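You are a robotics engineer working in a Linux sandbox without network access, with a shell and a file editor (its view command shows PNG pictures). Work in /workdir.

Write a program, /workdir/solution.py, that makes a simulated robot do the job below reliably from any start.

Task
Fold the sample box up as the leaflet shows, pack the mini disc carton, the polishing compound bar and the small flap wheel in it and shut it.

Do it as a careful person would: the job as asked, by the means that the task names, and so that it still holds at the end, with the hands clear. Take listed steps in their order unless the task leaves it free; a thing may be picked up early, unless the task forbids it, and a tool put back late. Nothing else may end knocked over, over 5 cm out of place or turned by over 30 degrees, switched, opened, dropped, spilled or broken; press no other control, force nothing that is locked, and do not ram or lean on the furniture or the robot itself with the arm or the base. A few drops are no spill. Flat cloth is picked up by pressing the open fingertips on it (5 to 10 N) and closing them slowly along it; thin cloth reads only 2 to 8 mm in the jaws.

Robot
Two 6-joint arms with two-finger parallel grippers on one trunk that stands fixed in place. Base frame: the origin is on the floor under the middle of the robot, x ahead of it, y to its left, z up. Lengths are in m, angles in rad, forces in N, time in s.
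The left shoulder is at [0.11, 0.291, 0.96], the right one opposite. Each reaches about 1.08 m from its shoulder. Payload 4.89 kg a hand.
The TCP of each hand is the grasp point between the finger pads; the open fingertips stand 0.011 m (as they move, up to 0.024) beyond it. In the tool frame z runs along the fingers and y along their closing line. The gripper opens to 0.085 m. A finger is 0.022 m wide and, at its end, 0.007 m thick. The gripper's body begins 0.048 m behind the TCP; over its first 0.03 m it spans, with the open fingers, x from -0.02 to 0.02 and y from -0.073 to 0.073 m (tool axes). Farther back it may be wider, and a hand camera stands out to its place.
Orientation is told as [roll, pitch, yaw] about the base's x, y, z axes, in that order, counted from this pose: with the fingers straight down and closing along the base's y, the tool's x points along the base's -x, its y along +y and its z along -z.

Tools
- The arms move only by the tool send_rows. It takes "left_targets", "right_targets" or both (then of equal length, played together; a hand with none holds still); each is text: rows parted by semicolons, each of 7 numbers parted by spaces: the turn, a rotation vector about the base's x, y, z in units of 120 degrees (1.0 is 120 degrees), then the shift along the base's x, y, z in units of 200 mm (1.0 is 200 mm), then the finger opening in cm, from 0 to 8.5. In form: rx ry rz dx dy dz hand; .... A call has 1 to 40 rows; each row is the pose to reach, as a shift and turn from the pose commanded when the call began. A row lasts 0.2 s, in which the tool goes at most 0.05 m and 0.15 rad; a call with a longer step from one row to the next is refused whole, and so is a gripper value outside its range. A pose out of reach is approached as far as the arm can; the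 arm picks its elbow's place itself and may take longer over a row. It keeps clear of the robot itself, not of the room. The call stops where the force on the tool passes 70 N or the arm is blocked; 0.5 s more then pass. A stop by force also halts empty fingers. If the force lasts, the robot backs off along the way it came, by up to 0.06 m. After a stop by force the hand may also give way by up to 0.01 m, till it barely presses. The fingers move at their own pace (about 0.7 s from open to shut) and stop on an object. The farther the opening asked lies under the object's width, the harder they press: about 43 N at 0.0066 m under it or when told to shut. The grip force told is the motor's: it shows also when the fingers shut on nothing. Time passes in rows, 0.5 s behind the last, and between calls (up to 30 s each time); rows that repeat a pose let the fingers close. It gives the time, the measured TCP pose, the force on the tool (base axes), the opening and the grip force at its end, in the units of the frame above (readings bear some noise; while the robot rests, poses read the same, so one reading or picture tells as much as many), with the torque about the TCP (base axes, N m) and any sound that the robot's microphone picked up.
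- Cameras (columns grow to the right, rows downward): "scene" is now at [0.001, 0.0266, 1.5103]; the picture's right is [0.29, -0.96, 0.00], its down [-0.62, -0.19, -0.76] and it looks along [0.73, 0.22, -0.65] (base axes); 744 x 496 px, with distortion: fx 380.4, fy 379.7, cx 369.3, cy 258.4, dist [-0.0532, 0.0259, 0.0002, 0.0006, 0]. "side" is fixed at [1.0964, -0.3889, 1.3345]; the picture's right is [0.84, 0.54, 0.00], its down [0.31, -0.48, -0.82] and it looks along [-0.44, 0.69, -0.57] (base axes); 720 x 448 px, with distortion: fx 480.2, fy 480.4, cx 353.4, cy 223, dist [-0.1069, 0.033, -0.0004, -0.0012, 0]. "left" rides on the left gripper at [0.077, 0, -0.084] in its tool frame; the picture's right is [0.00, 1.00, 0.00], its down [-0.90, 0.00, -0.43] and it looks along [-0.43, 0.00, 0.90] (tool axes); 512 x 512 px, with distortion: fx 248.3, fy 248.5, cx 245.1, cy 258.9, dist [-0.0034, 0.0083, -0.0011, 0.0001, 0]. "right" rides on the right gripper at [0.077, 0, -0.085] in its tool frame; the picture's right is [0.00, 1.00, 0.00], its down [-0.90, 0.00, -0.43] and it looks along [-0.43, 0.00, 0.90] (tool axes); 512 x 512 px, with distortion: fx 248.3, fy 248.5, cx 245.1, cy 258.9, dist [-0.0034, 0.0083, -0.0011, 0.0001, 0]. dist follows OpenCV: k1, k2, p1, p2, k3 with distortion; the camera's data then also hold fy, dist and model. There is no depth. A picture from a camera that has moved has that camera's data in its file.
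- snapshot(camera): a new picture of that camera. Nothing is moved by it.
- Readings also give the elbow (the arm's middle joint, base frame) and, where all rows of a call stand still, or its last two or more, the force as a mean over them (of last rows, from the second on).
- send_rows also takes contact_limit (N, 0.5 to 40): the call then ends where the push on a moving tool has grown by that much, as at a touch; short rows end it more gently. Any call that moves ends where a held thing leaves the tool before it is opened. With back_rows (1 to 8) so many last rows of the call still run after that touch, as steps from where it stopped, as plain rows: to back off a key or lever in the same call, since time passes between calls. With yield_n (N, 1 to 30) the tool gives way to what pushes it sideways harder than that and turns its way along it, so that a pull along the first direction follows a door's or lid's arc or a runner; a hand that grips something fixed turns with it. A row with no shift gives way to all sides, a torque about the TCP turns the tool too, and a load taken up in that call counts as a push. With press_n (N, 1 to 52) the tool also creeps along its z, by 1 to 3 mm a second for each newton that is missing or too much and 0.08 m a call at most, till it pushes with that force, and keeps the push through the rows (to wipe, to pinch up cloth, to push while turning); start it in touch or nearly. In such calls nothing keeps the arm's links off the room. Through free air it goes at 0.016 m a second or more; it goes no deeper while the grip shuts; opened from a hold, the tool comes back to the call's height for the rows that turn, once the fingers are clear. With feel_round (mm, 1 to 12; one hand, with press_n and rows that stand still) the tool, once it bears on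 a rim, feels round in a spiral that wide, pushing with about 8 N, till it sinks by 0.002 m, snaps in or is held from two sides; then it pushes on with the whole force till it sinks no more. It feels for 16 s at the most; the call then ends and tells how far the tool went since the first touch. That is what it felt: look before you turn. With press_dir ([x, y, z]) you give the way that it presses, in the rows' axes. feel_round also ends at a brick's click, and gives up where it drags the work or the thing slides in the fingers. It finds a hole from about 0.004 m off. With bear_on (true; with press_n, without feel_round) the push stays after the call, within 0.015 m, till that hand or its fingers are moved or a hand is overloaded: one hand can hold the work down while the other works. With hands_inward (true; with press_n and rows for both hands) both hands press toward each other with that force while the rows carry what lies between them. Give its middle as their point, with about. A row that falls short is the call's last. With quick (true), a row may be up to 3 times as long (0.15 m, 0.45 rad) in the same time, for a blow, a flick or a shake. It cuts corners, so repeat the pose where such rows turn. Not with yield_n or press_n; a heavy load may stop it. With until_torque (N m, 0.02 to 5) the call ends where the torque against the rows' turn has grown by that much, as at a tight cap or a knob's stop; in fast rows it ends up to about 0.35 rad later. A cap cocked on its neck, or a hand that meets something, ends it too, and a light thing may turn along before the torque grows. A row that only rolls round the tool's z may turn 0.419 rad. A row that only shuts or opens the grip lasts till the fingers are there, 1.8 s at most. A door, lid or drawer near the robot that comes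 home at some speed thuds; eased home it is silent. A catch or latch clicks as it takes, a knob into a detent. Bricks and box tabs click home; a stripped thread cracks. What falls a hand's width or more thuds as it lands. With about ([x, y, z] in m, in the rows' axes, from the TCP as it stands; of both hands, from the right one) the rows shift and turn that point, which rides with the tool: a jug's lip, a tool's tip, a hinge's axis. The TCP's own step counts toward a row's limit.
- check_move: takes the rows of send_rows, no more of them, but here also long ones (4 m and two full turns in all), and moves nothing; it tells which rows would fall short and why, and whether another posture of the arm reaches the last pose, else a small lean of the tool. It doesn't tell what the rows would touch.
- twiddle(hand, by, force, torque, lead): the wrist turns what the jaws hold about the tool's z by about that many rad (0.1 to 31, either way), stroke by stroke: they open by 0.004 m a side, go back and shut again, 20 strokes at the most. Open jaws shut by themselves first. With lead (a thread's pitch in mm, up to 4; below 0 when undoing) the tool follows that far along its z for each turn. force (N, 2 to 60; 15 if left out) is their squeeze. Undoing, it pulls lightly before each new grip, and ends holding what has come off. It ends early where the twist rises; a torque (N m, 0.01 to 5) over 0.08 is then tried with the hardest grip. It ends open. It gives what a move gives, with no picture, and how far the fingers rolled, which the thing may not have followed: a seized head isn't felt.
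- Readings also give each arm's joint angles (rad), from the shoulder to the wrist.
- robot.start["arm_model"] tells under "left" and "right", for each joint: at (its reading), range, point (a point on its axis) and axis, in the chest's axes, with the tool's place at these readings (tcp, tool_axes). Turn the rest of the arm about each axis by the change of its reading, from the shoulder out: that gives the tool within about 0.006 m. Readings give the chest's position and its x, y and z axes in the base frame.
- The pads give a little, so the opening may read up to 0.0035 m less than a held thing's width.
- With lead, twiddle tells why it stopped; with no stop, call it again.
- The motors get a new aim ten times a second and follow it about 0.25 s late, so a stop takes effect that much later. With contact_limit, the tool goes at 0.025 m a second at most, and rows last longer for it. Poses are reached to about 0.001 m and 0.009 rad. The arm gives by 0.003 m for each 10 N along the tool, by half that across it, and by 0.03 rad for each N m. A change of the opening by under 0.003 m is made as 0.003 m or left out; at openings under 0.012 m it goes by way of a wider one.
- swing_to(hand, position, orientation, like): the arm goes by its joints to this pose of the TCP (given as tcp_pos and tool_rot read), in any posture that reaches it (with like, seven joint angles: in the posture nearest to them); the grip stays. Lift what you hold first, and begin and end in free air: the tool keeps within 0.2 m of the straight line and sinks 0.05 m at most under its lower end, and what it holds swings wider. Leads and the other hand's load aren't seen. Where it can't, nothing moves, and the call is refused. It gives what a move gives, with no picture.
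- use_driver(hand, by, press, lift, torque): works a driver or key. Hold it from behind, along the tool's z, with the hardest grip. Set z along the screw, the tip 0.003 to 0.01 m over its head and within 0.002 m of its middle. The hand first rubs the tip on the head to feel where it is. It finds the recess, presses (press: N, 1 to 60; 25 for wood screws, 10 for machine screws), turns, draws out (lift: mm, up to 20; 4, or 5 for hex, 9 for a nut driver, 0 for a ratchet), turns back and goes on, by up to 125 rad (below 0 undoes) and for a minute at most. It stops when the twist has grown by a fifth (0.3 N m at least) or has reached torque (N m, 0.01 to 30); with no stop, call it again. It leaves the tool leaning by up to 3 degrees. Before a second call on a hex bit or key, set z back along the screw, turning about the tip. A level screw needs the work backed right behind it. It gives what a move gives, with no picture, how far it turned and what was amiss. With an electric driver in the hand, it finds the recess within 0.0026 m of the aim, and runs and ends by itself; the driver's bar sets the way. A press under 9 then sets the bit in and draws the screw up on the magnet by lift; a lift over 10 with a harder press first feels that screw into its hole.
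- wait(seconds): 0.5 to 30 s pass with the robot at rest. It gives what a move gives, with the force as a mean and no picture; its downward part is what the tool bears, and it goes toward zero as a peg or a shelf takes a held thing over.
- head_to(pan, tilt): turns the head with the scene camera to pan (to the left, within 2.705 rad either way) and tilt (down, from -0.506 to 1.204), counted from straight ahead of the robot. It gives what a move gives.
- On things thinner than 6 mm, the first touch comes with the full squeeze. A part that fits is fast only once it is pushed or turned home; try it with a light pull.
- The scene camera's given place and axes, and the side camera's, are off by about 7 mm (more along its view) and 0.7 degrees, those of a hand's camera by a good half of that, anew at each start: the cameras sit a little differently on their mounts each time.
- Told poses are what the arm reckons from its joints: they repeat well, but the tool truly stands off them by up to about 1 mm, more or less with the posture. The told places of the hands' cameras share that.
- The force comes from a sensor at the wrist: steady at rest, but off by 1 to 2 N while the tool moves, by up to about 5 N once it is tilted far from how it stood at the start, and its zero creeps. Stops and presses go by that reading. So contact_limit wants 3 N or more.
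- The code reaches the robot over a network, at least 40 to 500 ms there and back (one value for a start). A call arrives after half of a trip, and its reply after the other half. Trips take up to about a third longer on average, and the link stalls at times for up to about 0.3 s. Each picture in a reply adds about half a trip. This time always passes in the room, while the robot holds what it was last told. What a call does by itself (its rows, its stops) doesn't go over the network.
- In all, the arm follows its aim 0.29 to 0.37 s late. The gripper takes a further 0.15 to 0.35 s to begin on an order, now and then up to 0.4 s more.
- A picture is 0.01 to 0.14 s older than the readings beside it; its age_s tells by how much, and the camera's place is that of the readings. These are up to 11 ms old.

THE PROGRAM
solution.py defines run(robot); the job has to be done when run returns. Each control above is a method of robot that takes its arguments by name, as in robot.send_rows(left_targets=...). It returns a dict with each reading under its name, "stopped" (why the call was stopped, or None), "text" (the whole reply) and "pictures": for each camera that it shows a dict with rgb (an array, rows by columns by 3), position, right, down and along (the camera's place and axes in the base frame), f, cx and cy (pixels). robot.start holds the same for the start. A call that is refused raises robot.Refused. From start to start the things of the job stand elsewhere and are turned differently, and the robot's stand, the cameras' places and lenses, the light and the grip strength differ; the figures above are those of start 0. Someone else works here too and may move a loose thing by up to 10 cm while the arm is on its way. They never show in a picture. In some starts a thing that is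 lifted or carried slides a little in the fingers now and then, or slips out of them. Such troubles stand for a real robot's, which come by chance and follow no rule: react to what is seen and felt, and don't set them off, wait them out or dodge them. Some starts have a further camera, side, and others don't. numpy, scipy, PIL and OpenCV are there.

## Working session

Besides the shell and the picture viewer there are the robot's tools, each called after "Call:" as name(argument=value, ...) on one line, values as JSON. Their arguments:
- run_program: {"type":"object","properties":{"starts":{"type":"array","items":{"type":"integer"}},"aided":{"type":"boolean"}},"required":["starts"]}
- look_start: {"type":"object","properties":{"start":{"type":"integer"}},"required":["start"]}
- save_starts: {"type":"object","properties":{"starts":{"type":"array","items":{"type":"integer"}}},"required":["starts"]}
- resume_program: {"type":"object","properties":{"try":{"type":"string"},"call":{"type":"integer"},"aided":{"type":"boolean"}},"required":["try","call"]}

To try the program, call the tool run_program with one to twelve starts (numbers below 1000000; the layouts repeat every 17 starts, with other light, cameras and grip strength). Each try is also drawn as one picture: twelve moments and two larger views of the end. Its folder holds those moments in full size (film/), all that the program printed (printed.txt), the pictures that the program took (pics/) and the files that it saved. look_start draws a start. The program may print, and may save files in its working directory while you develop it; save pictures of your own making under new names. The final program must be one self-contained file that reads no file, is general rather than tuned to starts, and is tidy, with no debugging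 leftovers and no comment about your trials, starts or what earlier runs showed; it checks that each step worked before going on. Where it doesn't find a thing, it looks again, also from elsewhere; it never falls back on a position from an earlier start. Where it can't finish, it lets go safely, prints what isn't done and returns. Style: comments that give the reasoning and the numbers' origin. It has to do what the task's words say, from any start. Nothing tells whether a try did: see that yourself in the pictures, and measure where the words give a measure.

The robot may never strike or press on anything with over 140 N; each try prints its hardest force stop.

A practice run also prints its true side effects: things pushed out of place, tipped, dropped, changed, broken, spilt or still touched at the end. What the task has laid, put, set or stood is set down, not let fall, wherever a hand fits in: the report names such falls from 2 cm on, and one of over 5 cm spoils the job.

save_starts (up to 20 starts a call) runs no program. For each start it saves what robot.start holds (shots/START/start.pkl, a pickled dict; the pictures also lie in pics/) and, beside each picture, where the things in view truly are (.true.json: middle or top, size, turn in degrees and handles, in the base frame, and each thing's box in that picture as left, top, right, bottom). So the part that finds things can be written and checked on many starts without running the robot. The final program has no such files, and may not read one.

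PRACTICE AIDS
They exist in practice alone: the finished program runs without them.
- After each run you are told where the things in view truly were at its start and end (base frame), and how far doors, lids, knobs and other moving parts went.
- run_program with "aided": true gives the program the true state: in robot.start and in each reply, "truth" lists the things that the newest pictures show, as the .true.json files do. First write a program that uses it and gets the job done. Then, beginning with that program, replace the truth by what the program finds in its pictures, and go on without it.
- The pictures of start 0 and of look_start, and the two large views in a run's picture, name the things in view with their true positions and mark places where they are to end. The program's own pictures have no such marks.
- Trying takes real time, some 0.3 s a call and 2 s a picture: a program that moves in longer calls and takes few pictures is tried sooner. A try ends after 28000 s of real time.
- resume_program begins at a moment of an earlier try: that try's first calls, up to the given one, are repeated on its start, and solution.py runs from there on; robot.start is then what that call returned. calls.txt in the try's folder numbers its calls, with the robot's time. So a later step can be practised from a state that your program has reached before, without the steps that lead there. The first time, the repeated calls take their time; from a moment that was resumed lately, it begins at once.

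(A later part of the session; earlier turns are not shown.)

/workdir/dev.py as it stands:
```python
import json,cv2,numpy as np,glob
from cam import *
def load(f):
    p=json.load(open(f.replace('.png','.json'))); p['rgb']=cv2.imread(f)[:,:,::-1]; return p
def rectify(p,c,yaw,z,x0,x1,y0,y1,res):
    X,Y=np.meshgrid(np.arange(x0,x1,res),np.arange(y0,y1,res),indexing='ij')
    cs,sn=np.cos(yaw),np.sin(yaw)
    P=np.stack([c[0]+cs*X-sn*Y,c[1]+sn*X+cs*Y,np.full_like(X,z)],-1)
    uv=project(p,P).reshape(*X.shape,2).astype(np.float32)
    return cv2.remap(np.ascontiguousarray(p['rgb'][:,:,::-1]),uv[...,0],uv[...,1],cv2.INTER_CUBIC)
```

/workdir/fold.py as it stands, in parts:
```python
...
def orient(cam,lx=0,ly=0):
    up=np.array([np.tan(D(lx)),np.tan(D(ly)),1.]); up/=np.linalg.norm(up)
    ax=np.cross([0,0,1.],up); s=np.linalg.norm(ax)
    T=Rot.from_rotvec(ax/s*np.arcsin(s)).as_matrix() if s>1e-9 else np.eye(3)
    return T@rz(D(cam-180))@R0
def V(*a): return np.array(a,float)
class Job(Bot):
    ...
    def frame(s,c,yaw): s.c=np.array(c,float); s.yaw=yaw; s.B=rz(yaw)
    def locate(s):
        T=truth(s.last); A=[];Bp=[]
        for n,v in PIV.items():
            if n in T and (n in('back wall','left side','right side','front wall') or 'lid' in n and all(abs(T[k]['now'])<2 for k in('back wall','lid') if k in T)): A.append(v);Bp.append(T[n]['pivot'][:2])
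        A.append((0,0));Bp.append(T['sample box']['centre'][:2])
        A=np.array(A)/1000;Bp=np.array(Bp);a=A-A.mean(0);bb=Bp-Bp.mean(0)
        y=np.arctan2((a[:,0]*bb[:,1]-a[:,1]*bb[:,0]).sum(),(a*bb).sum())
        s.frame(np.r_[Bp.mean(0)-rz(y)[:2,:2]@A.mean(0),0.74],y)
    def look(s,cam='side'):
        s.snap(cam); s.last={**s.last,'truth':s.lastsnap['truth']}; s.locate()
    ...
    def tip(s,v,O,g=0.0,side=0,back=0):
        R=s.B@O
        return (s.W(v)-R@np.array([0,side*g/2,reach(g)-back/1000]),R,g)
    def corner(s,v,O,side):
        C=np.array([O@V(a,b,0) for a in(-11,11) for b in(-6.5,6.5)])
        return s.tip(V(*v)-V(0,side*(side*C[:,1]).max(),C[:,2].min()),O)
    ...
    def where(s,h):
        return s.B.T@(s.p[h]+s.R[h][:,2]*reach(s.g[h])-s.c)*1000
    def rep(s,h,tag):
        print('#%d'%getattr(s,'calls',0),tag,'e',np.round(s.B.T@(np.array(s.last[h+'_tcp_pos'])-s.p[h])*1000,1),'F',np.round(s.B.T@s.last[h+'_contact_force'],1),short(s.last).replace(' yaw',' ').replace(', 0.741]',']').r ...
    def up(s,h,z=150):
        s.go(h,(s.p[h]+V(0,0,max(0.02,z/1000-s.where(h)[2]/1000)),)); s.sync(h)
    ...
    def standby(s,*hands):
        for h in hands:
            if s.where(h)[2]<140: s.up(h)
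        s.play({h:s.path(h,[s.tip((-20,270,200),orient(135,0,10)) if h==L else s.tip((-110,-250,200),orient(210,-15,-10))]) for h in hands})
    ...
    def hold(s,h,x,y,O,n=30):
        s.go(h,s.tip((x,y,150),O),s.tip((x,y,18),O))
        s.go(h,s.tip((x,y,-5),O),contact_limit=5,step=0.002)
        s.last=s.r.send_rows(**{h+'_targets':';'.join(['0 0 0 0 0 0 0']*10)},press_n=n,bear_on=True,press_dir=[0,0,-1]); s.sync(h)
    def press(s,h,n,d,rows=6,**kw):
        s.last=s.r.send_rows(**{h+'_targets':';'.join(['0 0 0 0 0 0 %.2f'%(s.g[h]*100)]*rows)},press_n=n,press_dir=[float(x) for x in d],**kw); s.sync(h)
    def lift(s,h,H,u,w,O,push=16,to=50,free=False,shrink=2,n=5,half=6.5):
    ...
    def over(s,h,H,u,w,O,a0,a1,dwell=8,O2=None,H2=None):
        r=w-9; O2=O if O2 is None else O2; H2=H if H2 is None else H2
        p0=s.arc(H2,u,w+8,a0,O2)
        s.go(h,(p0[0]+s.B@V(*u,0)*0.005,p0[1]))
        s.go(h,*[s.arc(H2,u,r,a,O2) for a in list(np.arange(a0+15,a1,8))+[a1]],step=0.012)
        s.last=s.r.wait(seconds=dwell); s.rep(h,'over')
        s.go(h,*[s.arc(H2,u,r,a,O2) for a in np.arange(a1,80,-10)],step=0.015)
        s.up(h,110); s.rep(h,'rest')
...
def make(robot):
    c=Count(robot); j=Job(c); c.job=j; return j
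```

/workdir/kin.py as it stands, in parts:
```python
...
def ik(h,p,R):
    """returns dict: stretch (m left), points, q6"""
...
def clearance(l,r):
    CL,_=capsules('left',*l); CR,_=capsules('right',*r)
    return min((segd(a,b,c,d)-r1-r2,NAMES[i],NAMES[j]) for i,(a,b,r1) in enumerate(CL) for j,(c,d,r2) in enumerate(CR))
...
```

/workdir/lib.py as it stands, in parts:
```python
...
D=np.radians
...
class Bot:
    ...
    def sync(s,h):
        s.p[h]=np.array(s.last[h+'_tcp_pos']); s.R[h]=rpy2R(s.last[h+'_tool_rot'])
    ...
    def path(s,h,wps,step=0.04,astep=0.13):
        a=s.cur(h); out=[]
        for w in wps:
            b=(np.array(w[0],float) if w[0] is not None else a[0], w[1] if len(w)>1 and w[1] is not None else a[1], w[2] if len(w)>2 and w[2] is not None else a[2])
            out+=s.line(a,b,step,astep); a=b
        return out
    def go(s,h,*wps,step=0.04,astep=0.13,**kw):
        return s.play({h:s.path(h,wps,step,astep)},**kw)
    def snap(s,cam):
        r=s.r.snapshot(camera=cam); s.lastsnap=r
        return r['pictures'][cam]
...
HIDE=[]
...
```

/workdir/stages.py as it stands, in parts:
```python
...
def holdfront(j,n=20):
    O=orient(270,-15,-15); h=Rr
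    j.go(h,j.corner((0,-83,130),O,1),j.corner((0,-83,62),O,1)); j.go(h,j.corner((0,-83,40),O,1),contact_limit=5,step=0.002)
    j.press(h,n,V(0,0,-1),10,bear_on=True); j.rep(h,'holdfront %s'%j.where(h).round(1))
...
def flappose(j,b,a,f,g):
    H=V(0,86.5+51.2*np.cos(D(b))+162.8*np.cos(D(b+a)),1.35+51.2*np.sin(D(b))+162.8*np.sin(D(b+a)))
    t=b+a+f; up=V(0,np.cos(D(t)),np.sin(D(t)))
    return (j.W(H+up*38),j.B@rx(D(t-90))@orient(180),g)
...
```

```bash
cd /workdir; ls v pics | head -50; cat crop.py; cat shots/13/pics/*scene.true.json | python3 -c "
import json,sys
d=json.load(sys.stdin)
for t in (d if isinstance(d,list) else d.get('things',d)): print(t)
" | cut -c1-420
```

```text
pics:

v:
a.png
b.png
o1.txt
o2.txt
import sys,glob
from dev import *
def crop(f,c,r=0.13,size=400):
    p=load(f); u=project(p,[c])[0]; d=np.linalg.norm(np.array(c)-p['position']); k=p['f']*r/d
    M=np.array([[size/2/k,0,size/2-u[0]*size/2/k],[0,size/2/k,size/2-u[1]*size/2/k]])
    return cv2.warpAffine(np.ascontiguousarray(p['rgb'][:,:,::-1]),M,(size,size),flags=cv2.INTER_CUBIC)
if __name__=='__main__':
    c=[float(x) for x in sys.argv[1].split(',')]
    ims=[crop(f,c[:3],c[3] if len(c)>3 else 0.13) for f in sys.argv[2:]]
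    while len(ims)%3 and len(ims)>4: ims.append(ims[0]*0)
    n=3 if len(ims)>4 else len(ims)
    cv2.imwrite('v/a.png',np.vstack([np.hstack(ims[i:i+n]) for i in range(0,len(ims),n)]))
{'name': 'sample box', 'centre': [0.73, -0.069, 0.741], 'size': [0.183, 0.173, 0.003], 'yaw': -3.0, 'tilt': 0, 'foot_top_z': [0.74, 0.743], 'box': [260, 239, 336, 301]}
{'name': 'mini disc carton', 'centre': [0.683, -0.404, 0.75], 'size': [0.055, 0.055, 0.02], 'yaw': 58.0, 'tilt': 0, 'foot_top_z': [0.74, 0.76], 'box': [410, 239, 433, 260]}
{'name': 'sample box inside', 'top': [0.73, -0.067, 0.743], 'size': [0.156, 0.136], 'yaw': -3.0}
{'name': 'polishing compound bar', 'centre': [0.845, -0.463, 0.75], 'size': [0.085, 0.036, 0.02], 'yaw': -105.0, 'tilt': 0, 'foot_top_z': [0.74, 0.76], 'box': [404, 203, 434, 216]}
{'name': 'small flap wheel', 'centre': [0.89, -0.325, 0.75], 'size': [0.05, 0.05, 0.02], 'yaw': -159.0, 'tilt': 0, 'foot_top_z': [0.74, 0.76], 'box': [362, 202, 378, 217]}
{'name': 'sample box left back ear', 'centre': [0.619, 0.048, 0.741], 'handles': [[0.63, 0.07, 0.741]], 'moves': 'turns', 'axis': [1.0, -0.05, 0.0], 'pivot': [0.617, 0.02, 0.741], 'now': 0.0, 'shut_open': [90.0, 0.0], 'box': [244, 301, 269, 320]}
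{'name': 'sample box left lid wing', 'centre': [0.635, 0.159, 0.741], 'handles': [[0.62, 0.171, 0.741]], 'moves': 'turns', 'axis': [0.05, 1.0, 0.0], 'pivot': [0.655, 0.154, 0.741], 'now': 0.0, 'shut_open': [90.0, 0.0], 'box': [177, 303, 242, 331]}
{'name': 'sample box back wall', 'centre': [0.736, 0.043, 0.741], 'moves': 'turns', 'axis': [1.0, -0.05, 0.0], 'pivot': [0.735, 0.017, 0.741], 'now': -0.0, 'shut_open': [90.0, 0.0], 'box': [241, 250, 266, 305]}
{'name': 'sample box lid', 'centre': [0.741, 0.15, 0.741], 'moves': 'turns', 'axis': [1.0, -0.05, 0.0], 'pivot': [0.737, 0.068, 0.741], 'now': 0.0, 'shut_open': [90.0, 0.0], 'box': [175, 255, 244, 319]}
{'name': 'sample box left side', 'centre': [0.613, -0.063, 0.741], 'moves': 'turns', 'axis': [0.05, 1.0, 0.0], 'pivot': [0.639, -0.065, 0.741], 'now': 0.0, 'shut_open': [90.0, 0.0], 'box': [267, 287, 339, 318]}
{'name': 'sample box right back ear', 'centre': [0.853, 0.037, 0.741], 'handles': [[0.85, 0.059, 0.741]], 'moves': 'turns', 'axis': [1.0, -0.05, 0.0], 'pivot': [0.852, 0.008, 0.741], 'now': 0.0, 'shut_open': [90.0, 0.0], 'box': [239, 238, 261, 253]}
{'name': 'sample box lid flap', 'centre': [0.747, 0.252, 0.741], 'handles': [[0.747, 0.266, 0.741]], 'moves': 'turns', 'axis': [1.0, -0.05, 0.0], 'pivot': [0.746, 0.231, 0.741], 'now': 0.0, 'shut_open': [90.0, 0.0], 'box': [156, 268, 179, 317]}
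{'name': 'sample box right lid wing', 'centre': [0.848, 0.148, 0.741], 'handles': [[0.864, 0.159, 0.741]], 'moves': 'turns', 'axis': [-0.05, -1.0, 0.0], 'pivot': [0.828, 0.145, 0.741], 'now': 0.0, 'shut_open': [90.0, 0.0], 'box': [182, 247, 239, 265]}
{'name': 'sample box left front ear', 'centre': [0.608, -0.176, 0.741], 'handles': [[0.617, -0.199, 0.741]], 'moves': 'turns', 'axis': [-1.0, 0.05, 0.0], 'pivot': [0.609, -0.146, 0.741], 'now': -0.0, 'shut_open': [90.0, 0.0], 'box': [335, 282, 362, 301]}
{'name': 'sample box right side', 'centre': [0.847, -0.075, 0.741], 'moves': 'turns', 'axis': [-0.05, -1.0, 0.0], 'pivot': [0.822, -0.074, 0.741], 'now': 0.0, 'shut_open': [90.0, 0.0], 'box': [260, 228, 321, 250]}
{'name': 'sample box front wall', 'centre': [0.725, -0.181, 0.741], 'moves': 'turns', 'axis': [-1.0, 0.05, 0.0], 'pivot': [0.726, -0.156, 0.741], 'now': -0.0, 'shut_open': [90.0, 0.0], 'box': [323, 235, 356, 287]}
```

View /workdir/runs/043_start13/pics/290_side.png

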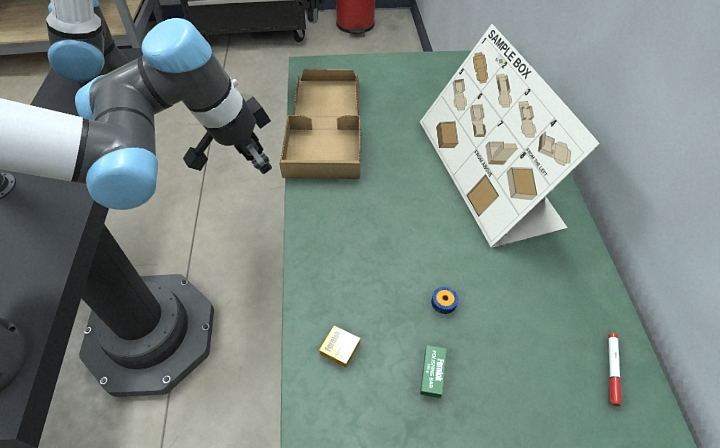

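```bash
cd /workdir; cat >> stages.py <<'E'
def lidface(j,b,a,r,O):
    "leading corner of the tip on the lid's outer face"
    g=D(b+a); n=V(0,-np.sin(g),np.cos(g))
    v=V(0,86.5+51.2*np.cos(D(b))+r*np.cos(g),1.35+51.2*np.sin(D(b))+r*np.sin(g))-n*1.35
    C=np.array([O@V(x,y,0) for x in(-11,11) for y in(-6.5,6.5)])
    return j.tip(v-n*(C@n).max(),O)
def shut(j):
    holdfront(j); j.locate(); h=L
    p=flappose(j,0,0,96,0.03)
    j.go(h,(p[0]+V(0,0,0.08),p[1],0.03),p,step=0.03); j.go(h,flappose(j,0,0,96,0)); j.rep(h,'pinch %s'%j.last['left_grip_width'])
    j.go(h,*[flappose(j,b,min(b*2,8),96-b*0.38,0) for b in range(5,61,5)],step=0.03); j.last=j.r.wait(seconds=3); j.rep(h,'raised')
    j.go(h,*[flappose(j,b,min(b*2,8)*(b-20)/40,96-(b-20)*0.57,0) for b in range(55,19,-5)],step=0.03); j.rep(h,'lowered')
    p=flappose(j,20,0,96,0.03); j.go(h,p); j.go(h,(p[0]-p[1][:,2]*0.06,)); j.rep(h,'rest'); j.snap('side')
    O=orient(90,0,35)
    j.go(h,j.tip((0,345,150),O),j.tip((0,345,12),O),j.tip((0,285,9),O),step=0.03); j.rep(h,'under')
    j.go(h,*[lidface(j,b,min(b/3,16),145,O) for b in range(10,91,10)],step=0.02); j.rep(h,'up'); j.snap('side')
    for a in(30,45,55,62,68,72,76,80,84,88,92):
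        j.go(h,lidface(j,90,a,145,O),step=0.01); j.rep(h,str(a))
        if a in(55,76): j.snap('side')
    j.last=j.r.wait(seconds=8); j.rep(h,'dwell')
    j.go(h,lidface(j,90,80,145,O),step=0.005); j.rep(h,'80')
    j.up(h,200); j.rep(h,'off'); j.snap('side')
E
python3 - <<'E'
from stages import *
import kin
class J(Job):
    def __init__(s): pass
j=J(); j.frame((0.668,0.11,0.74),D(-5))
r=j.corner((0,-83,51),orient(270,-15,-15),1)
for b in(40,50,60,70):
    l=flappose(j,b,8,96-b*.38,0); print(b,kin.clearance(l,r),kin.ik('left',*l[:2])['slack'],kin.ik('left',*l[:2])['q6'])
for a in(16,45,70,90):
    l=lidface(j,90,a,145,orient(90,0,35)); print(a,kin.clearance(l,r),kin.ik('left',*l[:2])['slack'],kin.ik('left',*l[:2])['q6'])
E
```

```text
40 (np.float64(0.13495081834564848), 'w1', 'w2') 0.24439358477946715 -0.12641942598343006
50 (np.float64(0.09907410076011072), 'w1', 'body') 0.22297787063632768 -0.2468520830834415
60 (np.float64(0.05717322374177606), 'body', 'body') 0.19734664081592057 -0.3907025916770756
70 (np.float64(0.015021883423314474), 'w2', 'body') 0.1672098363427137 -0.5588971194546055
16 (np.float64(0.10744133493760893), 'tip', 'cam') 0.2583958156613474 1.735013962970613
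45 (np.float64(0.04060607426984707), 'tip', 'cam') 0.2645813046962069 1.602616395803753
70 (np.float64(0.024581349661341238), 'link', 'cam') 0.27047266201180564 1.5359099966391736
90 (np.float64(0.010007132159858347), 'cam', 'cam') 0.2747648750003897 1.5164575601610921
```

Call:
resume_program(try="040_start13", call=233, aided=true)

```text
start 13: the program ran to its end; ended at 634 s after 32 calls; force stops 0; side effects: sample box front is still touched; sample box roll is still touched; picture: runs/044_start13/film.png
truly, at the start (base frame, m): sample box middle [0.73, -0.069, 0.741], turned -3.0 degrees; mini disc carton middle [0.683, -0.404, 0.75], turned 58.0 degrees; sample box inside top [0.73, -0.067, 0.743], turned -3.0 degrees; polishing compound bar middle [0.845, -0.463, 0.75], turned -105.0 degrees; small flap wheel middle [0.89, -0.325, 0.75], turned -159.0 degrees; sample box left back ear middle [0.619, 0.048, 0.741], turned to 0.0 degrees (shut 90.0, open 0.0); sample box left lid wing middle [0.635, 0.159, 0.741], turned to 0.0 degrees (shut 90.0, open 0.0); sample box back wall middle [0.736, 0.043, 0.741], turned to -0.0 degrees (shut 90.0, open 0.0); sample box lid middle [0.741, 0.15, 0.741], turned to 0.0 degrees (shut 90.0, open 0.0); sample box left side middle [0.613, -0.063, 0.741], turned to 0.0 degrees (shut 90.0, open 0.0); sample box right back ear middle [0.853, 0.037, 0.741], turned to 0.0 degrees (shut 90.0, open 0.0); sample box lid flap middle [0.747, 0.252, 0.741], turned to 0.0 degrees (shut 90.0, open 0.0); sample box right lid wing middle [0.848, 0.148, 0.741], turned to 0.0 degrees (shut 90.0, open 0.0); sample box left front ear middle [0.608, -0.176, 0.741], turned to -0.0 degrees (shut 90.0, open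 0.0); sample box right side middle [0.847, -0.075, 0.741], turned to 0.0 degrees (shut 90.0, open 0.0); sample box front wall middle [0.725, -0.181, 0.741], turned to -0.0 degrees (shut 90.0, open 0.0)
truly, at the end (base frame, m): sample box middle [0.669, 0.111, 0.742], turned -5.0 degrees; mini disc carton middle [0.683, -0.404, 0.75], turned 58.0 degrees; sample box inside top [0.669, 0.112, 0.743], turned -5.0 degrees; polishing compound bar middle [0.845, -0.463, 0.75], turned -105.0 degrees; small flap wheel middle [0.89, -0.325, 0.75], turned -159.0 degrees; sample box wall top middle [0.662, 0.028, 0.792], turned to 94.9 degrees (shut 90.0, open 0.0); sample box front wall middle [0.662, 0.024, 0.767], turned to 89.5 degrees (shut 90.0, open 0.0); sample box inner wall middle [0.662, 0.031, 0.767], turned to 84.9 degrees (shut 90.0, open 0.0); sample box lid flap middle [0.674, 0.169, 0.931], turned to 96.9 degrees (shut 90.0, open 0.0); sample box left side middle [0.579, 0.119, 0.767], turned to 91.3 degrees (shut 90.0, open 0.0); sample box right side middle [0.76, 0.103, 0.767], turned to 91.2 degrees (shut 90.0, open 0.0); sample box lid middle [0.678, 0.209, 0.86], turned to 54.6 degrees (shut 90.0, open 0.0); sample box left lid wing middle [0.592, 0.196, 0.858], turned to 96.3 degrees (shut 90.0, open 0.0); sample box right lid wing middle [0.76, 0.182, 0.858], turned to 98.9 degrees (shut 90.0, open 0.0); sample box left back ear middle [0.615, 0.2, 0.766], turned to 89.0 degrees (shut 90.0, open 0.0); sample box right back ear middle [0.739, 0.189, 0.766], turned to 88.2 degrees (shut 90.0, open 0.0)
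truly, parts that move: sample box left back ear turns from 90 (shut) to 0 (open) degrees: 0 at the start, 0 to 90.1 on the way, 89 at the end; sample box left lid wing turns from 90 (shut) to 0 (open) degrees: 0 at the start, 0 to 96.4 on the way, 96.3 at the end; sample box back wall turns from 90 (shut) to 0 (open) degrees: -0 at the start, -0 to 90.5 on the way, 86.7 at the end; sample box lid turns from 90 (shut) to 0 (open) degrees: 0 at the start, -0.5 to 91.3 on the way, 54.6 at the end; sample box left side turns from 90 (shut) to 0 (open) degrees: 0 at the start, 0 to 91.4 on the way, 91.3 at the end; sample box right back ear turns from 90 (shut) to 0 (open) degrees: 0 at the start, 0 to 88.2 on the way, 88.2 at the end; sample box lid flap turns from 90 (shut) to 0 (open) degrees: 0 at the start, 0 to 97.5 on the way, 96.9 at the end; sample box right lid wing turns from 90 (shut) to 0 (open) degrees: 0 at the start, 0 to 99 on the way, 98.9 at the end
#4 holdfront [  0.6 -93.   51.3] e [0. 0. 0.] F [-3.7 -2.2 20.4] [0.668, 0.11]  -5.0 lbe=90 llw=96 lf=98 rbe=87 
#6 pinch 0.0028 e [-0.7  0.2  0.2] F [0.  0.  0.6] [0.668, 0.11, 0.742]  -5.0 lbe=90 llw=96 lf=96 rlw=99 
#8 raised e [-0.2  1.   0.2] F [-1.2  2.5 -0.4] [0.669, 0.11, 0.742]  -5.0 bw=56 lbe=90 llw=96 lid=12 lf=72 rlw=99 
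#9 lowered e [-0.   0.1  0.5] F [-1.3  1.   0.4] [0.669, 0.11]  -5.0 bw=20 lbe=90 llw=96 lf=96 rlw=99 
#11 rest e [-0.9  0.3 -0. ] F [-1.   1.2 -0.5] [0.669, 0.111]  -5.0 lbe=90 llw=96 lf=96 rbe=88 rlw=99 
#13 under e [-0.4 -0.3 -0.1] F [ 1.3 -1.5  1.6] [0.669, 0.111]  -5.0 bw=20 lbe=90 llw=96 lf=96 rlw=99 
#14 up e [-0.2  0.6  0.4] F [ 1.1 -0.5  1.8] [0.669, 0.111, 0.744]  -5.0 tilt 2 bw=90 lbe=90 llw=96 lid=14 lf=96 rlw=99 
#16 30 e [-0.5  0.1  0.3] F [ 1.  -0.6  1.8] [0.669, 0.111, 0.744]  -5.0 tilt 2 bw=90 lbe=90 llw=96 lid=28 lf=96 rlw=99 
#17 45 e [-0.2  0.8  0.2] F [ 1.7 -0.6  1.9] [0.669, 0.111, 0.743]  -5.0 tilt 1 bw=90 lbe=90 llw=96 lid=44 lf=96 rlw=99 
#18 55 e [-0.3  0.7  0.3] F [ 1.5 -1.   2.3] [0.669, 0.111, 0.743]  -5.0 tilt 1 bw=90 lbe=90 llw=96 lid=54 lf=96 rlw=99 
#20 62 e [-0.4  0.6  0.8] F [ 1.3 -1.   2.7] [0.669, 0.111, 0.742]  -5.0 bw=90 lbe=90 llw=96 lid=61 lf=96 rlw=99 
#21 68 e [-0.3  0.7  0.6] F [ 0.7 -1.4  2.7] [0.669, 0.111, 0.742]  -5.0 bw=90 lbe=90 llw=96 lid=67 lf=96 rlw=99 
#22 72 e [-0.5  0.9  0.2] F [ 1.8 -1.3  2.6] [0.669, 0.111, 0.742]  -5.0 bw=90 lbe=90 llw=96 lid=71 lf=96 rlw=99 
#23 76 e [-0.4  0.7  1.2] F [ 1.8 -0.4  4. ] [0.669, 0.111, 0.742]  -5.0 bw=90 lbe=90 llw=96 lid=75 lf=96 rlw=99 
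#25 80 e [-0.3  3.1  9.5] F [-4.5  3.4 23.1] [0.669, 0.111]  -5.0 bw=90 lbe=90 llw=96 lid=75 lf=96 rlw=99 
#26 84 e [-1.3  3.6  8.5] F [ 2.6 -2.8  2.2] [0.669, 0.111]  -5.0 bw=90 lbe=90 llw=96 lid=80 lf=97 rlw=99 
#27 88 e [-0.5  0.4  0.4] F [ 1.7 -1.9  2.7] [0.669, 0.111, 0.742]  -5.0 bw=90 lbe=90 llw=96 lid=87 lf=97 rlw=99 
#28 92 e [-0.4  0.6  0.6] F [ 1.5 -2.   2.7] [0.669, 0.111, 0.742]  -5.0 bw=90 lbe=90 llw=96 lid=91 lf=97 rlw=99 
#29 dwell e [-0.6  0.6  0.6] F [ 1.1 -2.   2.5] [0.669, 0.111, 0.742]  -5.0 bw=90 lbe=90 llw=96 lid=91 lf=97 rlw=99 
#30 80 e [-0.7  1.2 -0.1] F [ 1.3 -2.3  1.5] [0.669, 0.111, 0.742]  -5.0 bw=87 lbe=90 llw=96 lid=83 lf=97 rlw=99 
#31 off e [0. 0. 0.] F [ 1.  -1.9  1.2] [0.669, 0.111, 0.742]  -5.0 lbe=89 llw=96 lid=55 lf=97 rbe=88 rlw=99
```

```bash
cd /workdir; ls runs/044_start13/pics; python3 crop.py 0.669,0.11,0.82,0.2 $(ls runs/044_start13/pics/*side.png | tail -5); cat runs/044_start13/calls.txt | tail -42 | cut -c1-100
```

```text
289_scene.json
289_scene.png
290_side.json
290_side.png
301_side.json
301_side.png
305_side.json
305_side.png
309_side.json
309_side.png
314_side.json
314_side.png
322_side.json
322_side.png
224 549.8 s send_rows
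225 558.4 s wait
226 561.0 s send_rows
227 562.4 s send_rows
228 563.6 s send_rows
229 566.8 s send_rows
230 568.4 s send_rows
231 571.6 s send_rows
232 571.7 s snapshot
233 572.0 s snapshot
234 572.2 s snapshot
235 575.1 s send_rows
236 577.9 s send_rows
237 580.7 s send_rows
238 583.3 s send_rows
239 584.8 s send_rows
240 588.1 s send_rows
241 591.8 s wait
242 594.2 s send_rows
243 595.8 s send_rows
244 597.0 s send_rows
245 597.1 s snapshot
246 602.6 s send_rows
247 607.8 s send_rows
248 608.0 s snapshot
249 609.8 s send_rows
250 611.6 s send_rows
251 613.0 s send_rows
252 613.1 s snapshot
253 614.4 s send_rows
254 615.8 s send_rows
255 616.8 s send_rows
256 617.8 s send_rows
257 617.9 s snapshot
258 619.0 s send_rows
259 620.0 s send_rows
260 621.0 s send_rows
261 622.1 s send_rows
262 630.8 s wait
263 632.8 s send_rows
264 634.2 s send_rows
265 634.3 s snapshot
```

View /workdir/v/a.png

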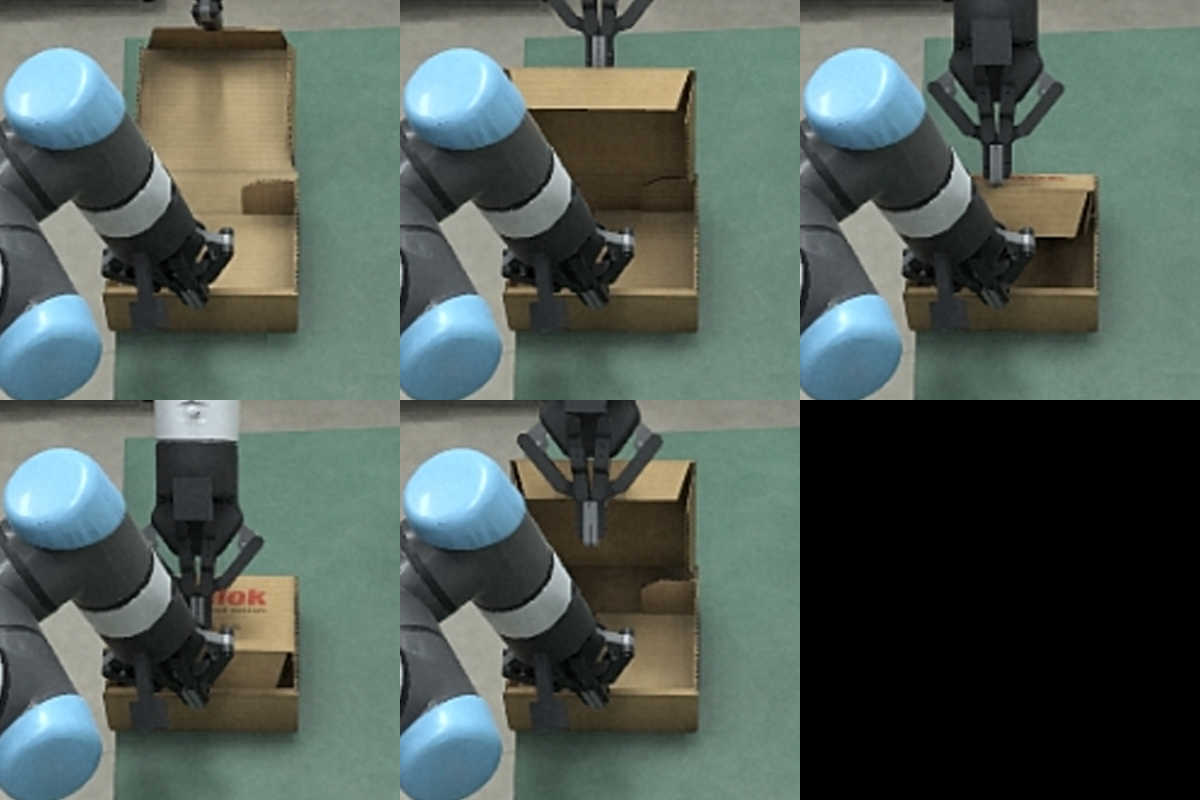

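```bash
cd /workdir
cat runs/040_start13/printed.txt | cut -c1-150; cat runs/040_start13/solution.py; sed -n '175,235p' runs/040_start13/calls.txt | awk '{printf "%s:%s:%s ", $1,$2,substr($4,1,4)}'
```

```text
#8 lift r=37.9 z0=-2.0 F0=[-12.8   4.    2. ] e [-0.6  0.6  1.9] F [-15.3   7.3   8.2] [0.68, 0.112, 0.742]  -1.0 llw=44 lf=98 rlw=99 
#12 over e [-1.  -0.   0.8] F [-4.4 -1.8  5.8] [0.672, 0.109, 0.742]  -5.0 llw=162 lf=98 rlw=99 
#14 rest e [0. 0. 0.] F [ 0.7 -0.9  0.8] [0.672, 0.109, 0.742]  -5.0 llw=96 lf=98 rlw=99 
import sys; sys.path.insert(0,'/workdir')
from stages import *
def run(robot):
    j=make(robot); j.look(); HIDE.extend(['ear','side','inner','front','top']); j.g[L]=j.g[Rr]=0
    nwing(j)
175:424.3:send 176:429.1:send 177:437.8:wait 178:440.4:send 179:441.8:send 180:443.0:send 181:445.0:send 182:446.6:send 183:446.7:snap 184:448.6:send 185:450.8:send 186:453.6:send 187:456.4:send 188:458.1:send 189:460.9:send 190:462.6:send 191:463.9:send 192:464.9:send 193:469.7:send 194:478.3:wait 195:480.9:send 196:482.4:send 197:483.5:send 198:487.5:send 199:491.2:send 200:494.0:send 201:495.8:send 202:497.0:send 203:498.2:send 204:502.8:send 205:511.4:wait 206:514.1:send 207:515.5:send 208:516.5:send 209:518.8:send 210:520.4:send 211:523.6:send 212:523.7:snap 213:524.0:snap 214:524.2:snap 215:528.1:send 216:530.4:send 217:533.2:send 218:536.0:send 219:537.4:send 220:540.2:send 221:542.0:send 222:543.4:send 223:545.0:send 224:549.8:send 225:558.4:wait 226:561.0:send 227:562.4:send 228:563.6:send 229:566.8:send 230:568.4:send 231:571.6:send 232:571.7:snap 233:572.0:snap 
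```

```bash
cd /workdir; cat >> stages.py <<'E'
def nwing(j,flap=124):
    j.hold(Rr,-10,178,orient(176,-33,-15),35); j.locate()
    j.lift(L,(-87,258),(-1,0),42,orient(90,-10,0),free=-2,push=12)
    j.over(L,(-87,258),(-1,0),42,orient(90,-10,0),15,166,O2=orient(90,-16,24),H2=(-87,252))
    j.up(L); j.locate()
    j.lift(L,(0,300.5),(0,1),42.5,orient(180,0,0))
    j.over(L,(0,300.5),(0,1),42.5,orient(180,0,0),15,flap,O2=orient(180,0,10))
    j.standby(L); j.standby(Rr); j.look()
def holdfront(j,n=25):
    O=orient(270,-15,-32); h=Rr
    j.go(h,j.corner((0,-81,130),O,1),j.corner((0,-81,62),O,1)); j.go(h,j.corner((0,-81,40),O,1),contact_limit=5,step=0.002)
    j.press(h,n,V(0,0,-1),10,bear_on=True); j.rep(h,'holdfront %s'%j.where(h).round(1))
def flapface(j,b,a,f,l,O):
    g=D(b+a); t=D(b+a+f); n=V(0,np.sin(t),-np.cos(t))
    v=V(0,86.5+51.2*np.cos(D(b))+162.8*np.cos(g)+l*np.cos(t),1.35+51.2*np.sin(D(b))+162.8*np.sin(g)+l*np.sin(t))+n*1.35
    C=np.array([O@V(x,y,0) for x in(-11,11) for y in(-6.5,6.5)])
    return j.tip(v-C[np.argsort(C@n)[:2]].mean(0),O)
def raise_lid(j,f=73):
    holdfront(j); j.locate(); h=L
    p=flappose(j,0,0,f,0.04)
    j.go(h,(p[0]+V(0,0,0.1),p[1],0.04),(p[0]-p[1][:,2]*0.04,),p,step=0.03); j.go(h,flappose(j,0,0,f,0)); j.rep(h,'pinch %s'%j.last['left_grip_width'])
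    j.go(h,*[flappose(j,b,min(b*2,8),f,0) for b in range(5,61,5)],step=0.03); j.last=j.r.wait(seconds=3); j.rep(h,'raised')
    j.go(h,*[flappose(j,b,8*(b-20)/40,f,0) for b in range(55,19,-5)],step=0.03)
    p=flappose(j,20,0,f,0.03); j.go(h,p); j.go(h,(p[0]-p[1][:,2]*0.06,)); j.rep(h,'rest')
    O=orient(90,0,35)
    j.go(h,j.tip((0,360,150),O),j.tip((0,350,12),O),j.tip((0,285,9),O),step=0.03)
    j.go(h,*[lidface(j,b,min(b/3,16),145,O) for b in range(10,91,10)],*[lidface(j,90,a,145-(a-16)*0.7,O) for a in(30,45,55,60)],step=0.02); j.rep(h,'up'); j.snap('side')
def tuck(j,f=73):
    O=orient(270,-15,-20); h=Rr
    j.go(h,(j.p[h]+j.B@V(0,-0.02,0.012),),flapface(j,90,60,f-14,24,O),step=0.02)
    j.go(h,flapface(j,90,60,f,24,O),flapface(j,90,65,f+8,24,O),step=0.004); j.rep(h,'take')
    OL=orient(90,0,10)
    j.go(L,j.tip((0,30,150),orient(90,0,35)),j.tip((0,115,90),OL),j.corner((0,100,38),OL,-1),step=0.03); j.go(L,j.corner((0,89.5,38),OL,-1),step=0.003); j.rep(L,'back'); j.snap('side')
    for a,f in((67,88),(69,96),(72,102),(76,103),(79,101),(81,98)):
        j.go(h,flapface(j,88,a+2,f,24,O),step=0.003); j.rep(h,str((a,f)))
    j.snap('side')
    j.go(h,(j.p[h]+j.B@V(0,-0.012,0.004),),step=0.004); j.go(h,j.tip((0,-100,110),O),j.tip((0,-62,100),O)); j.rep(h,'off'); j.snap('side')
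    j.go(h,lidface(j,90,91,148,O),step=0.004,contact_limit=15); j.rep(h,'shut'); j.last=j.r.wait(seconds=8); j.rep(h,'dwell')
    j.go(L,j.tip((0,130,60),OL)); j.standby(L,Rr); j.look(); j.rep(h,'end'); j.last=j.r.wait(seconds=20); j.look(); j.rep(h,'end')
E
cat > solution.py <<'E'
import sys; sys.path.insert(0,'/workdir')
from stages import *
def run(robot):
    j=make(robot); j.look(); HIDE.extend(['ear','side','inner','front','top']); j.g[L]=j.g[Rr]=0
    nwing(j); raise_lid(j); tuck(j)
E
python3 - <<'E'
from stages import *
import kin
class J(Job):
    def __init__(s): pass
j=J(); j.frame((0.668,0.11,0.74),D(-5))
r=j.corner((0,-81,51),orient(270,-15,-32),1)
print(kin.ik('right',*r[:2])['slack'],kin.ik('right',*r[:2])['q6'])
for b in(40,50,60,70):
    l=flappose(j,b,8,73,0); print(b,kin.clearance(l,r),kin.ik('left',*l[:2])['slack'],kin.ik('left',*l[:2])['q6'])
for a in(16,45,60):
    l=lidface(j,90,a,145-(a-16)*.7,orient(90,0,35)); print(a,kin.clearance(l,r),kin.ik('left',*l[:2])['slack'],kin.ik('left',*l[:2])['q6'])
for a,f in((60,59),(65,81)):
    r=flapface(j,90,a,f,24,orient(270,-15,-20)); print(kin.clearance(l,r), (r[0]-j.c))
E
```

```text
0.30906901212599547 -1.082403810704651
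40 (np.float64(0.21063683288643234), 'knuckle', 'cam') 0.2479858206908575 -0.05877957501690128
50 (np.float64(0.1741905425498194), 'body', 'cam') 0.22568779319927423 -0.20427963374953806
60 (np.float64(0.12106285802010387), 'body', 'w2') 0.19754610114448423 -0.3879272930647105
70 (np.float64(0.05448841275888748), 'body', 'w2') 0.16179967791129568 -0.6256719893840355
16 (np.float64(0.1395598496577556), 'tip', 'cam') 0.2583958156613474 1.735013962970613
45 (np.float64(0.08796971755195356), 'tip', 'cam') 0.2704547217564309 1.6304725328215894
60 (np.float64(0.07773423465274573), 'tip', 'link') 0.2762047907495443 1.607423216591818
(np.float64(0.05663731229835445), 'cam', 'cam') [-0.0136706  -0.09370472  0.14193235]
(np.float64(0.05657517916787061), 'cam', 'cam') [-0.01362288 -0.09315924  0.1206473 ]
```

Call:
resume_program(try="040_start13", call=183, aided=true)

```text
start 13: the program ran to its end; ended at 621 s after 67 calls; force stops 0; side effects: none; picture: runs/045_start13/film.png
truly, at the start (base frame, m): sample box middle [0.73, -0.069, 0.741], turned -3.0 degrees; mini disc carton middle [0.683, -0.404, 0.75], turned 58.0 degrees; sample box inside top [0.73, -0.067, 0.743], turned -3.0 degrees; polishing compound bar middle [0.845, -0.463, 0.75], turned -105.0 degrees; small flap wheel middle [0.89, -0.325, 0.75], turned -159.0 degrees; sample box left back ear middle [0.619, 0.048, 0.741], turned to 0.0 degrees (shut 90.0, open 0.0); sample box left lid wing middle [0.635, 0.159, 0.741], turned to 0.0 degrees (shut 90.0, open 0.0); sample box back wall middle [0.736, 0.043, 0.741], turned to -0.0 degrees (shut 90.0, open 0.0); sample box lid middle [0.741, 0.15, 0.741], turned to 0.0 degrees (shut 90.0, open 0.0); sample box left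 side middle [0.613, -0.063, 0.741], turned to 0.0 degrees (shut 90.0, open 0.0); sample box right back ear middle [0.853, 0.037, 0.741], turned to 0.0 degrees (shut 90.0, open 0.0); sample box lid flap middle [0.747, 0.252, 0.741], turned to 0.0 degrees (shut 90.0, open 0.0); sample box right lid wing middle [0.848, 0.148, 0.741], turned to 0.0 degrees (shut 90.0, open 0.0); sample box left front ear middle [0.608, -0.176, 0.741], turned to -0.0 degrees (shut 90.0, open 0.0); sample box right side middle [0.847, -0.075, 0.741], turned to 0.0 degrees (shut 90.0, open 0.0); sample box front wall middle [0.725, -0.181, 0.741], turned to -0.0 degrees (shut 90.0, open 0.0)
truly, at the end (base frame, m): sample box middle [0.669, 0.073, 0.741], turned -4.0 degrees; mini disc carton middle [0.683, -0.404, 0.75], turned 58.0 degrees; sample box inside top [0.669, 0.075, 0.743], turned -4.0 degrees; polishing compound bar middle [0.845, -0.463, 0.75], turned -105.0 degrees; small flap wheel middle [0.89, -0.325, 0.75], turned -159.0 degrees; sample box lid flap middle [0.678, 0.218, 0.948], turned to 70.3 degrees (shut 90.0, open 0.0); sample box lid middle [0.678, 0.216, 0.857], turned to 29.5 degrees (shut 90.0, open 0.0); sample box left lid wing middle [0.592, 0.203, 0.865], turned to 95.5 degrees (shut 90.0, open 0.0); sample box right lid wing middle [0.761, 0.192, 0.865], turned to 98.9 degrees (shut 90.0, open 0.0); sample box left front ear middle [0.602, -0.006, 0.766], turned to 89.6 degrees (shut 90.0, open 0.0); sample box wall top middle [0.663, -0.01, 0.792], turned to 93.6 degrees (shut 90.0, open 0.0); sample box front wall middle [0.663, -0.013, 0.767], turned to 89.5 degrees (shut 90.0, open 0.0); sample box inner wall middle [0.664, -0.006, 0.767], turned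 to 85.6 degrees (shut 90.0, open 0.0); sample box back wall middle [0.675, 0.177, 0.76], turned to 45.9 degrees (shut 90.0, open 0.0); sample box left side middle [0.578, 0.079, 0.767], turned to 91.4 degrees (shut 90.0, open 0.0); sample box left back ear middle [0.612, 0.16, 0.766], turned to 89.9 degrees (shut 90.0, open 0.0)
truly, parts that move: sample box left back ear turns from 90 (shut) to 0 (open) degrees: 0 at the start, 0 to 90.1 on the way, 89.9 at the end; sample box left lid wing turns from 90 (shut) to 0 (open) degrees: 0 at the start, 0 to 160.6 on the way, 95.5 at the end; sample box back wall turns from 90 (shut) to 0 (open) degrees: -0 at the start, -0.2 to 90.5 on the way, 45.9 at the end; sample box lid turns from 90 (shut) to 0 (open) degrees: 0 at the start, -0.1 to 59.3 on the way, 29.5 at the end; sample box left side turns from 90 (shut) to 0 (open) degrees: 0 at the start, 0 to 91.5 on the way, 91.4 at the end; sample box right back ear turns from 90 (shut) to 0 (open) degrees: 0 at the start, 0 to 88.7 on the way, 88.6 at the end; sample box lid flap turns from 90 (shut) to 0 (open) degrees: 0 at the start, 0 to 119.5 on the way, 70.3 at the end; sample box right lid wing turns from 90 (shut) to 0 (open) degrees: 0 at the start, 0 to 166.2 on the way, 98.9 at the end
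#8 lift r=39.8 z0=-2.0 F0=[-11.    2.5   3.4] e [-0.1  1.   1.6] F [-15.1   4.7   7.5] [0.682, 0.114, 0.742]  0.0 llw=44 rlw=99 
#12 over e [-0.5 -0.6  0.8] F [-3.6 -1.7  5.1] [0.676, 0.11, 0.742]  -4.0 llw=161 rlw=99 
#14 rest e [0. 0. 0.] F [ 0.4 -1.5  0.5] [0.676, 0.111, 0.742]  -4.0 llw=96 rlw=99 
#19 lift r=40.5 z0=-0.1 F0=[-0.6 16.6  0.4] e [ 0.2 -0.9  4.9] F [-1.  12.1 10.6] [0.675, 0.111, 0.742]  -4.0 llw=96 lf=54 rlw=99 
#23 over e [0.1 1.4 1. ] F [-0.5  2.6  0.7] [0.674, 0.111, 0.742]  -4.0 llw=96 lf=120 rlw=99 
#25 rest e [0. 0. 0.] F [ 0.4 -0.8  0.1] [0.674, 0.111, 0.742]  -4.0 llw=96 lf=70 rlw=99 
#33 holdfront [ -0.2 -90.3  50.8] e [0. 0. 0.] F [-3.2 -2.  24.1] [0.671, 0.111]  -4.0 llw=96 lf=70 
#35 pinch 0.0028 e [-0.6  0.1 -0.3] F [-0.2  0.7  1.5] [0.671, 0.112, 0.742]  -4.0 llw=96 lf=73 rlw=99 
#37 raised e [ 0.  -0.1 -0.6] F [-1.3  2.5  0.1] [0.671, 0.112, 0.742]  -4.0 llw=96 lid=18 lf=70 rlw=99 
#40 rest e [-0.7 -0.4 -0. ] F [0.1 0.1 0.5] [0.671, 0.112]  -4.0 llw=96 lid=5 lf=70 rlw=99 
#42 up e [-0.1 -0.1  0.4] F [ 1.2 -1.6  3.5] [0.671, 0.112]  -4.0 bw=90 llw=96 lid=59 lf=70 rlw=99 
#45 take e [  0.5  -0.5 -12.2] F [ 0.8 -2.1  0.3] [0.672, 0.111]  -4.0 bw=90 llw=96 lid=58 lf=84 rlw=99 
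#47 back e [-0.  -0.6  0.1] F [0.2 0.2 1. ] [0.67, 0.083]  -4.0 bw=63 llw=96 lid=36 rlw=99 
#49 (67, 88) e [  0.2  -0.5 -12.7] F [ 0.4 -0.6  1.2] [0.67, 0.082]  -4.0 bw=62 llw=96 lid=36 rlw=99 
#50 (69, 96) e [ -0.4  -0.2 -12.1] F [ 0.4 -0.3  1.6] [0.67, 0.082]  -4.0 bw=62 llw=96 lid=36 rlw=99 
#51 (72, 102) e [ -0.4  -0.4 -12.6] F [ 0.  -0.2  1.4] [0.67, 0.081]  -4.0 bw=62 llw=96 lid=36 rlw=99 
#52 (76, 103) e [ -0.2  -0.2 -12. ] F [ 0.2 -0.4  0.9] [0.669, 0.08]  -4.0 bw=62 llw=96 lid=36 rlw=99 
#53 (79, 101) e [  0.2  -0.  -12.6] F [ 0.1 -0.5  1.5] [0.669, 0.079]  -4.0 bw=62 llw=96 lid=35 
#54 (81, 98) e [  0.1  -0.  -12.7] F [ 0.3 -0.1  1.6] [0.669, 0.078]  -4.0 bw=61 llw=96 lid=35 
#57 off e [ -0.4  -0.3 -12.6] F [ 0.6 -0.5  0.4] [0.669, 0.075]  -4.0 bw=60 llw=96 lid=35 rlw=99 
#59 shut e [  0.3  -0.5 -12.5] F [ 0.2 -0.3  1.3] [0.669, 0.073]  -4.0 bw=60 llw=96 lid=35 
#60 dwell e [  0.3  -0.5 -12.6] F [ 0.1 -0.4  1.3] [0.669, 0.073]  -4.0 bw=60 llw=96 lid=35 
#65 end e [ 0.3  0.4 -0.4] F [0.3 0.  0.7] [0.669, 0.073]  -4.0 bw=46 llw=96 lid=30 lf=70 rlw=99 
#67 end e [ 0.3  0.3 -0.3] F [ 0.4 -0.4  0.7] [0.669, 0.073]  -4.0 bw=46 llw=96 lid=30 lf=70 rlw=99
```

```bash
cd /workdir; cat >> stages.py <<'E'
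def tuck(j,f=70):
    O=orient(270,-15,-20); h=Rr
    j.go(h,(j.p[h]+j.B@V(0,-0.003,0.016),),(j.p[h]+j.B@V(0,-0.025,0.02),),step=0.01); j.sync(h)
    j.go(h,flapface(j,90,60,f-14,22,O),step=0.02)
    j.go(h,flapface(j,90,60,f,22,O),flapface(j,90,65,f+12,22,O),step=0.004); j.rep(h,'take')
    OL=orient(90,0,10)
    j.go(L,j.tip((0,10,150),orient(90,0,35)),j.tip((0,115,130),OL),j.corner((0,105,38),OL,-1),step=0.03); j.go(L,j.corner((0,89.5,38),OL,-1),step=0.003); j.rep(L,'back'); j.snap('side')
    for a,f in((67,88),(69,96),(72,102),(76,103),(79,101),(81,98)):
        j.go(h,flapface(j,88,a+2,f,22,O),step=0.003); j.rep(h,str((a,f)))
    j.snap('side')
    j.go(h,(j.p[h]+j.B@V(0,-0.012,0.004),),step=0.004); j.go(h,j.tip((0,-100,110),O),j.tip((0,-62,100),O)); j.rep(h,'off'); j.snap('side')
    j.go(h,lidface(j,90,91,148,O),step=0.004,contact_limit=15); j.rep(h,'shut'); j.last=j.r.wait(seconds=8); j.rep(h,'dwell')
    j.go(L,j.tip((0,130,60),OL)); j.standby(L,Rr); j.look(); j.rep(h,'end'); j.last=j.r.wait(seconds=20); j.look(); j.rep(h,'end')
E
cat > solution.py <<'E'
import sys; sys.path.insert(0,'/workdir')
from stages import *
def run(robot):
    j=make(robot); j.look(); HIDE.extend(['ear','side','inner','front','top','wing']); j.g[L]=j.g[Rr]=0
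    j.frame((0.671,0.1115,0.74),D(-4.2))
    tuck(j)
E
```

```text
(no output)
```

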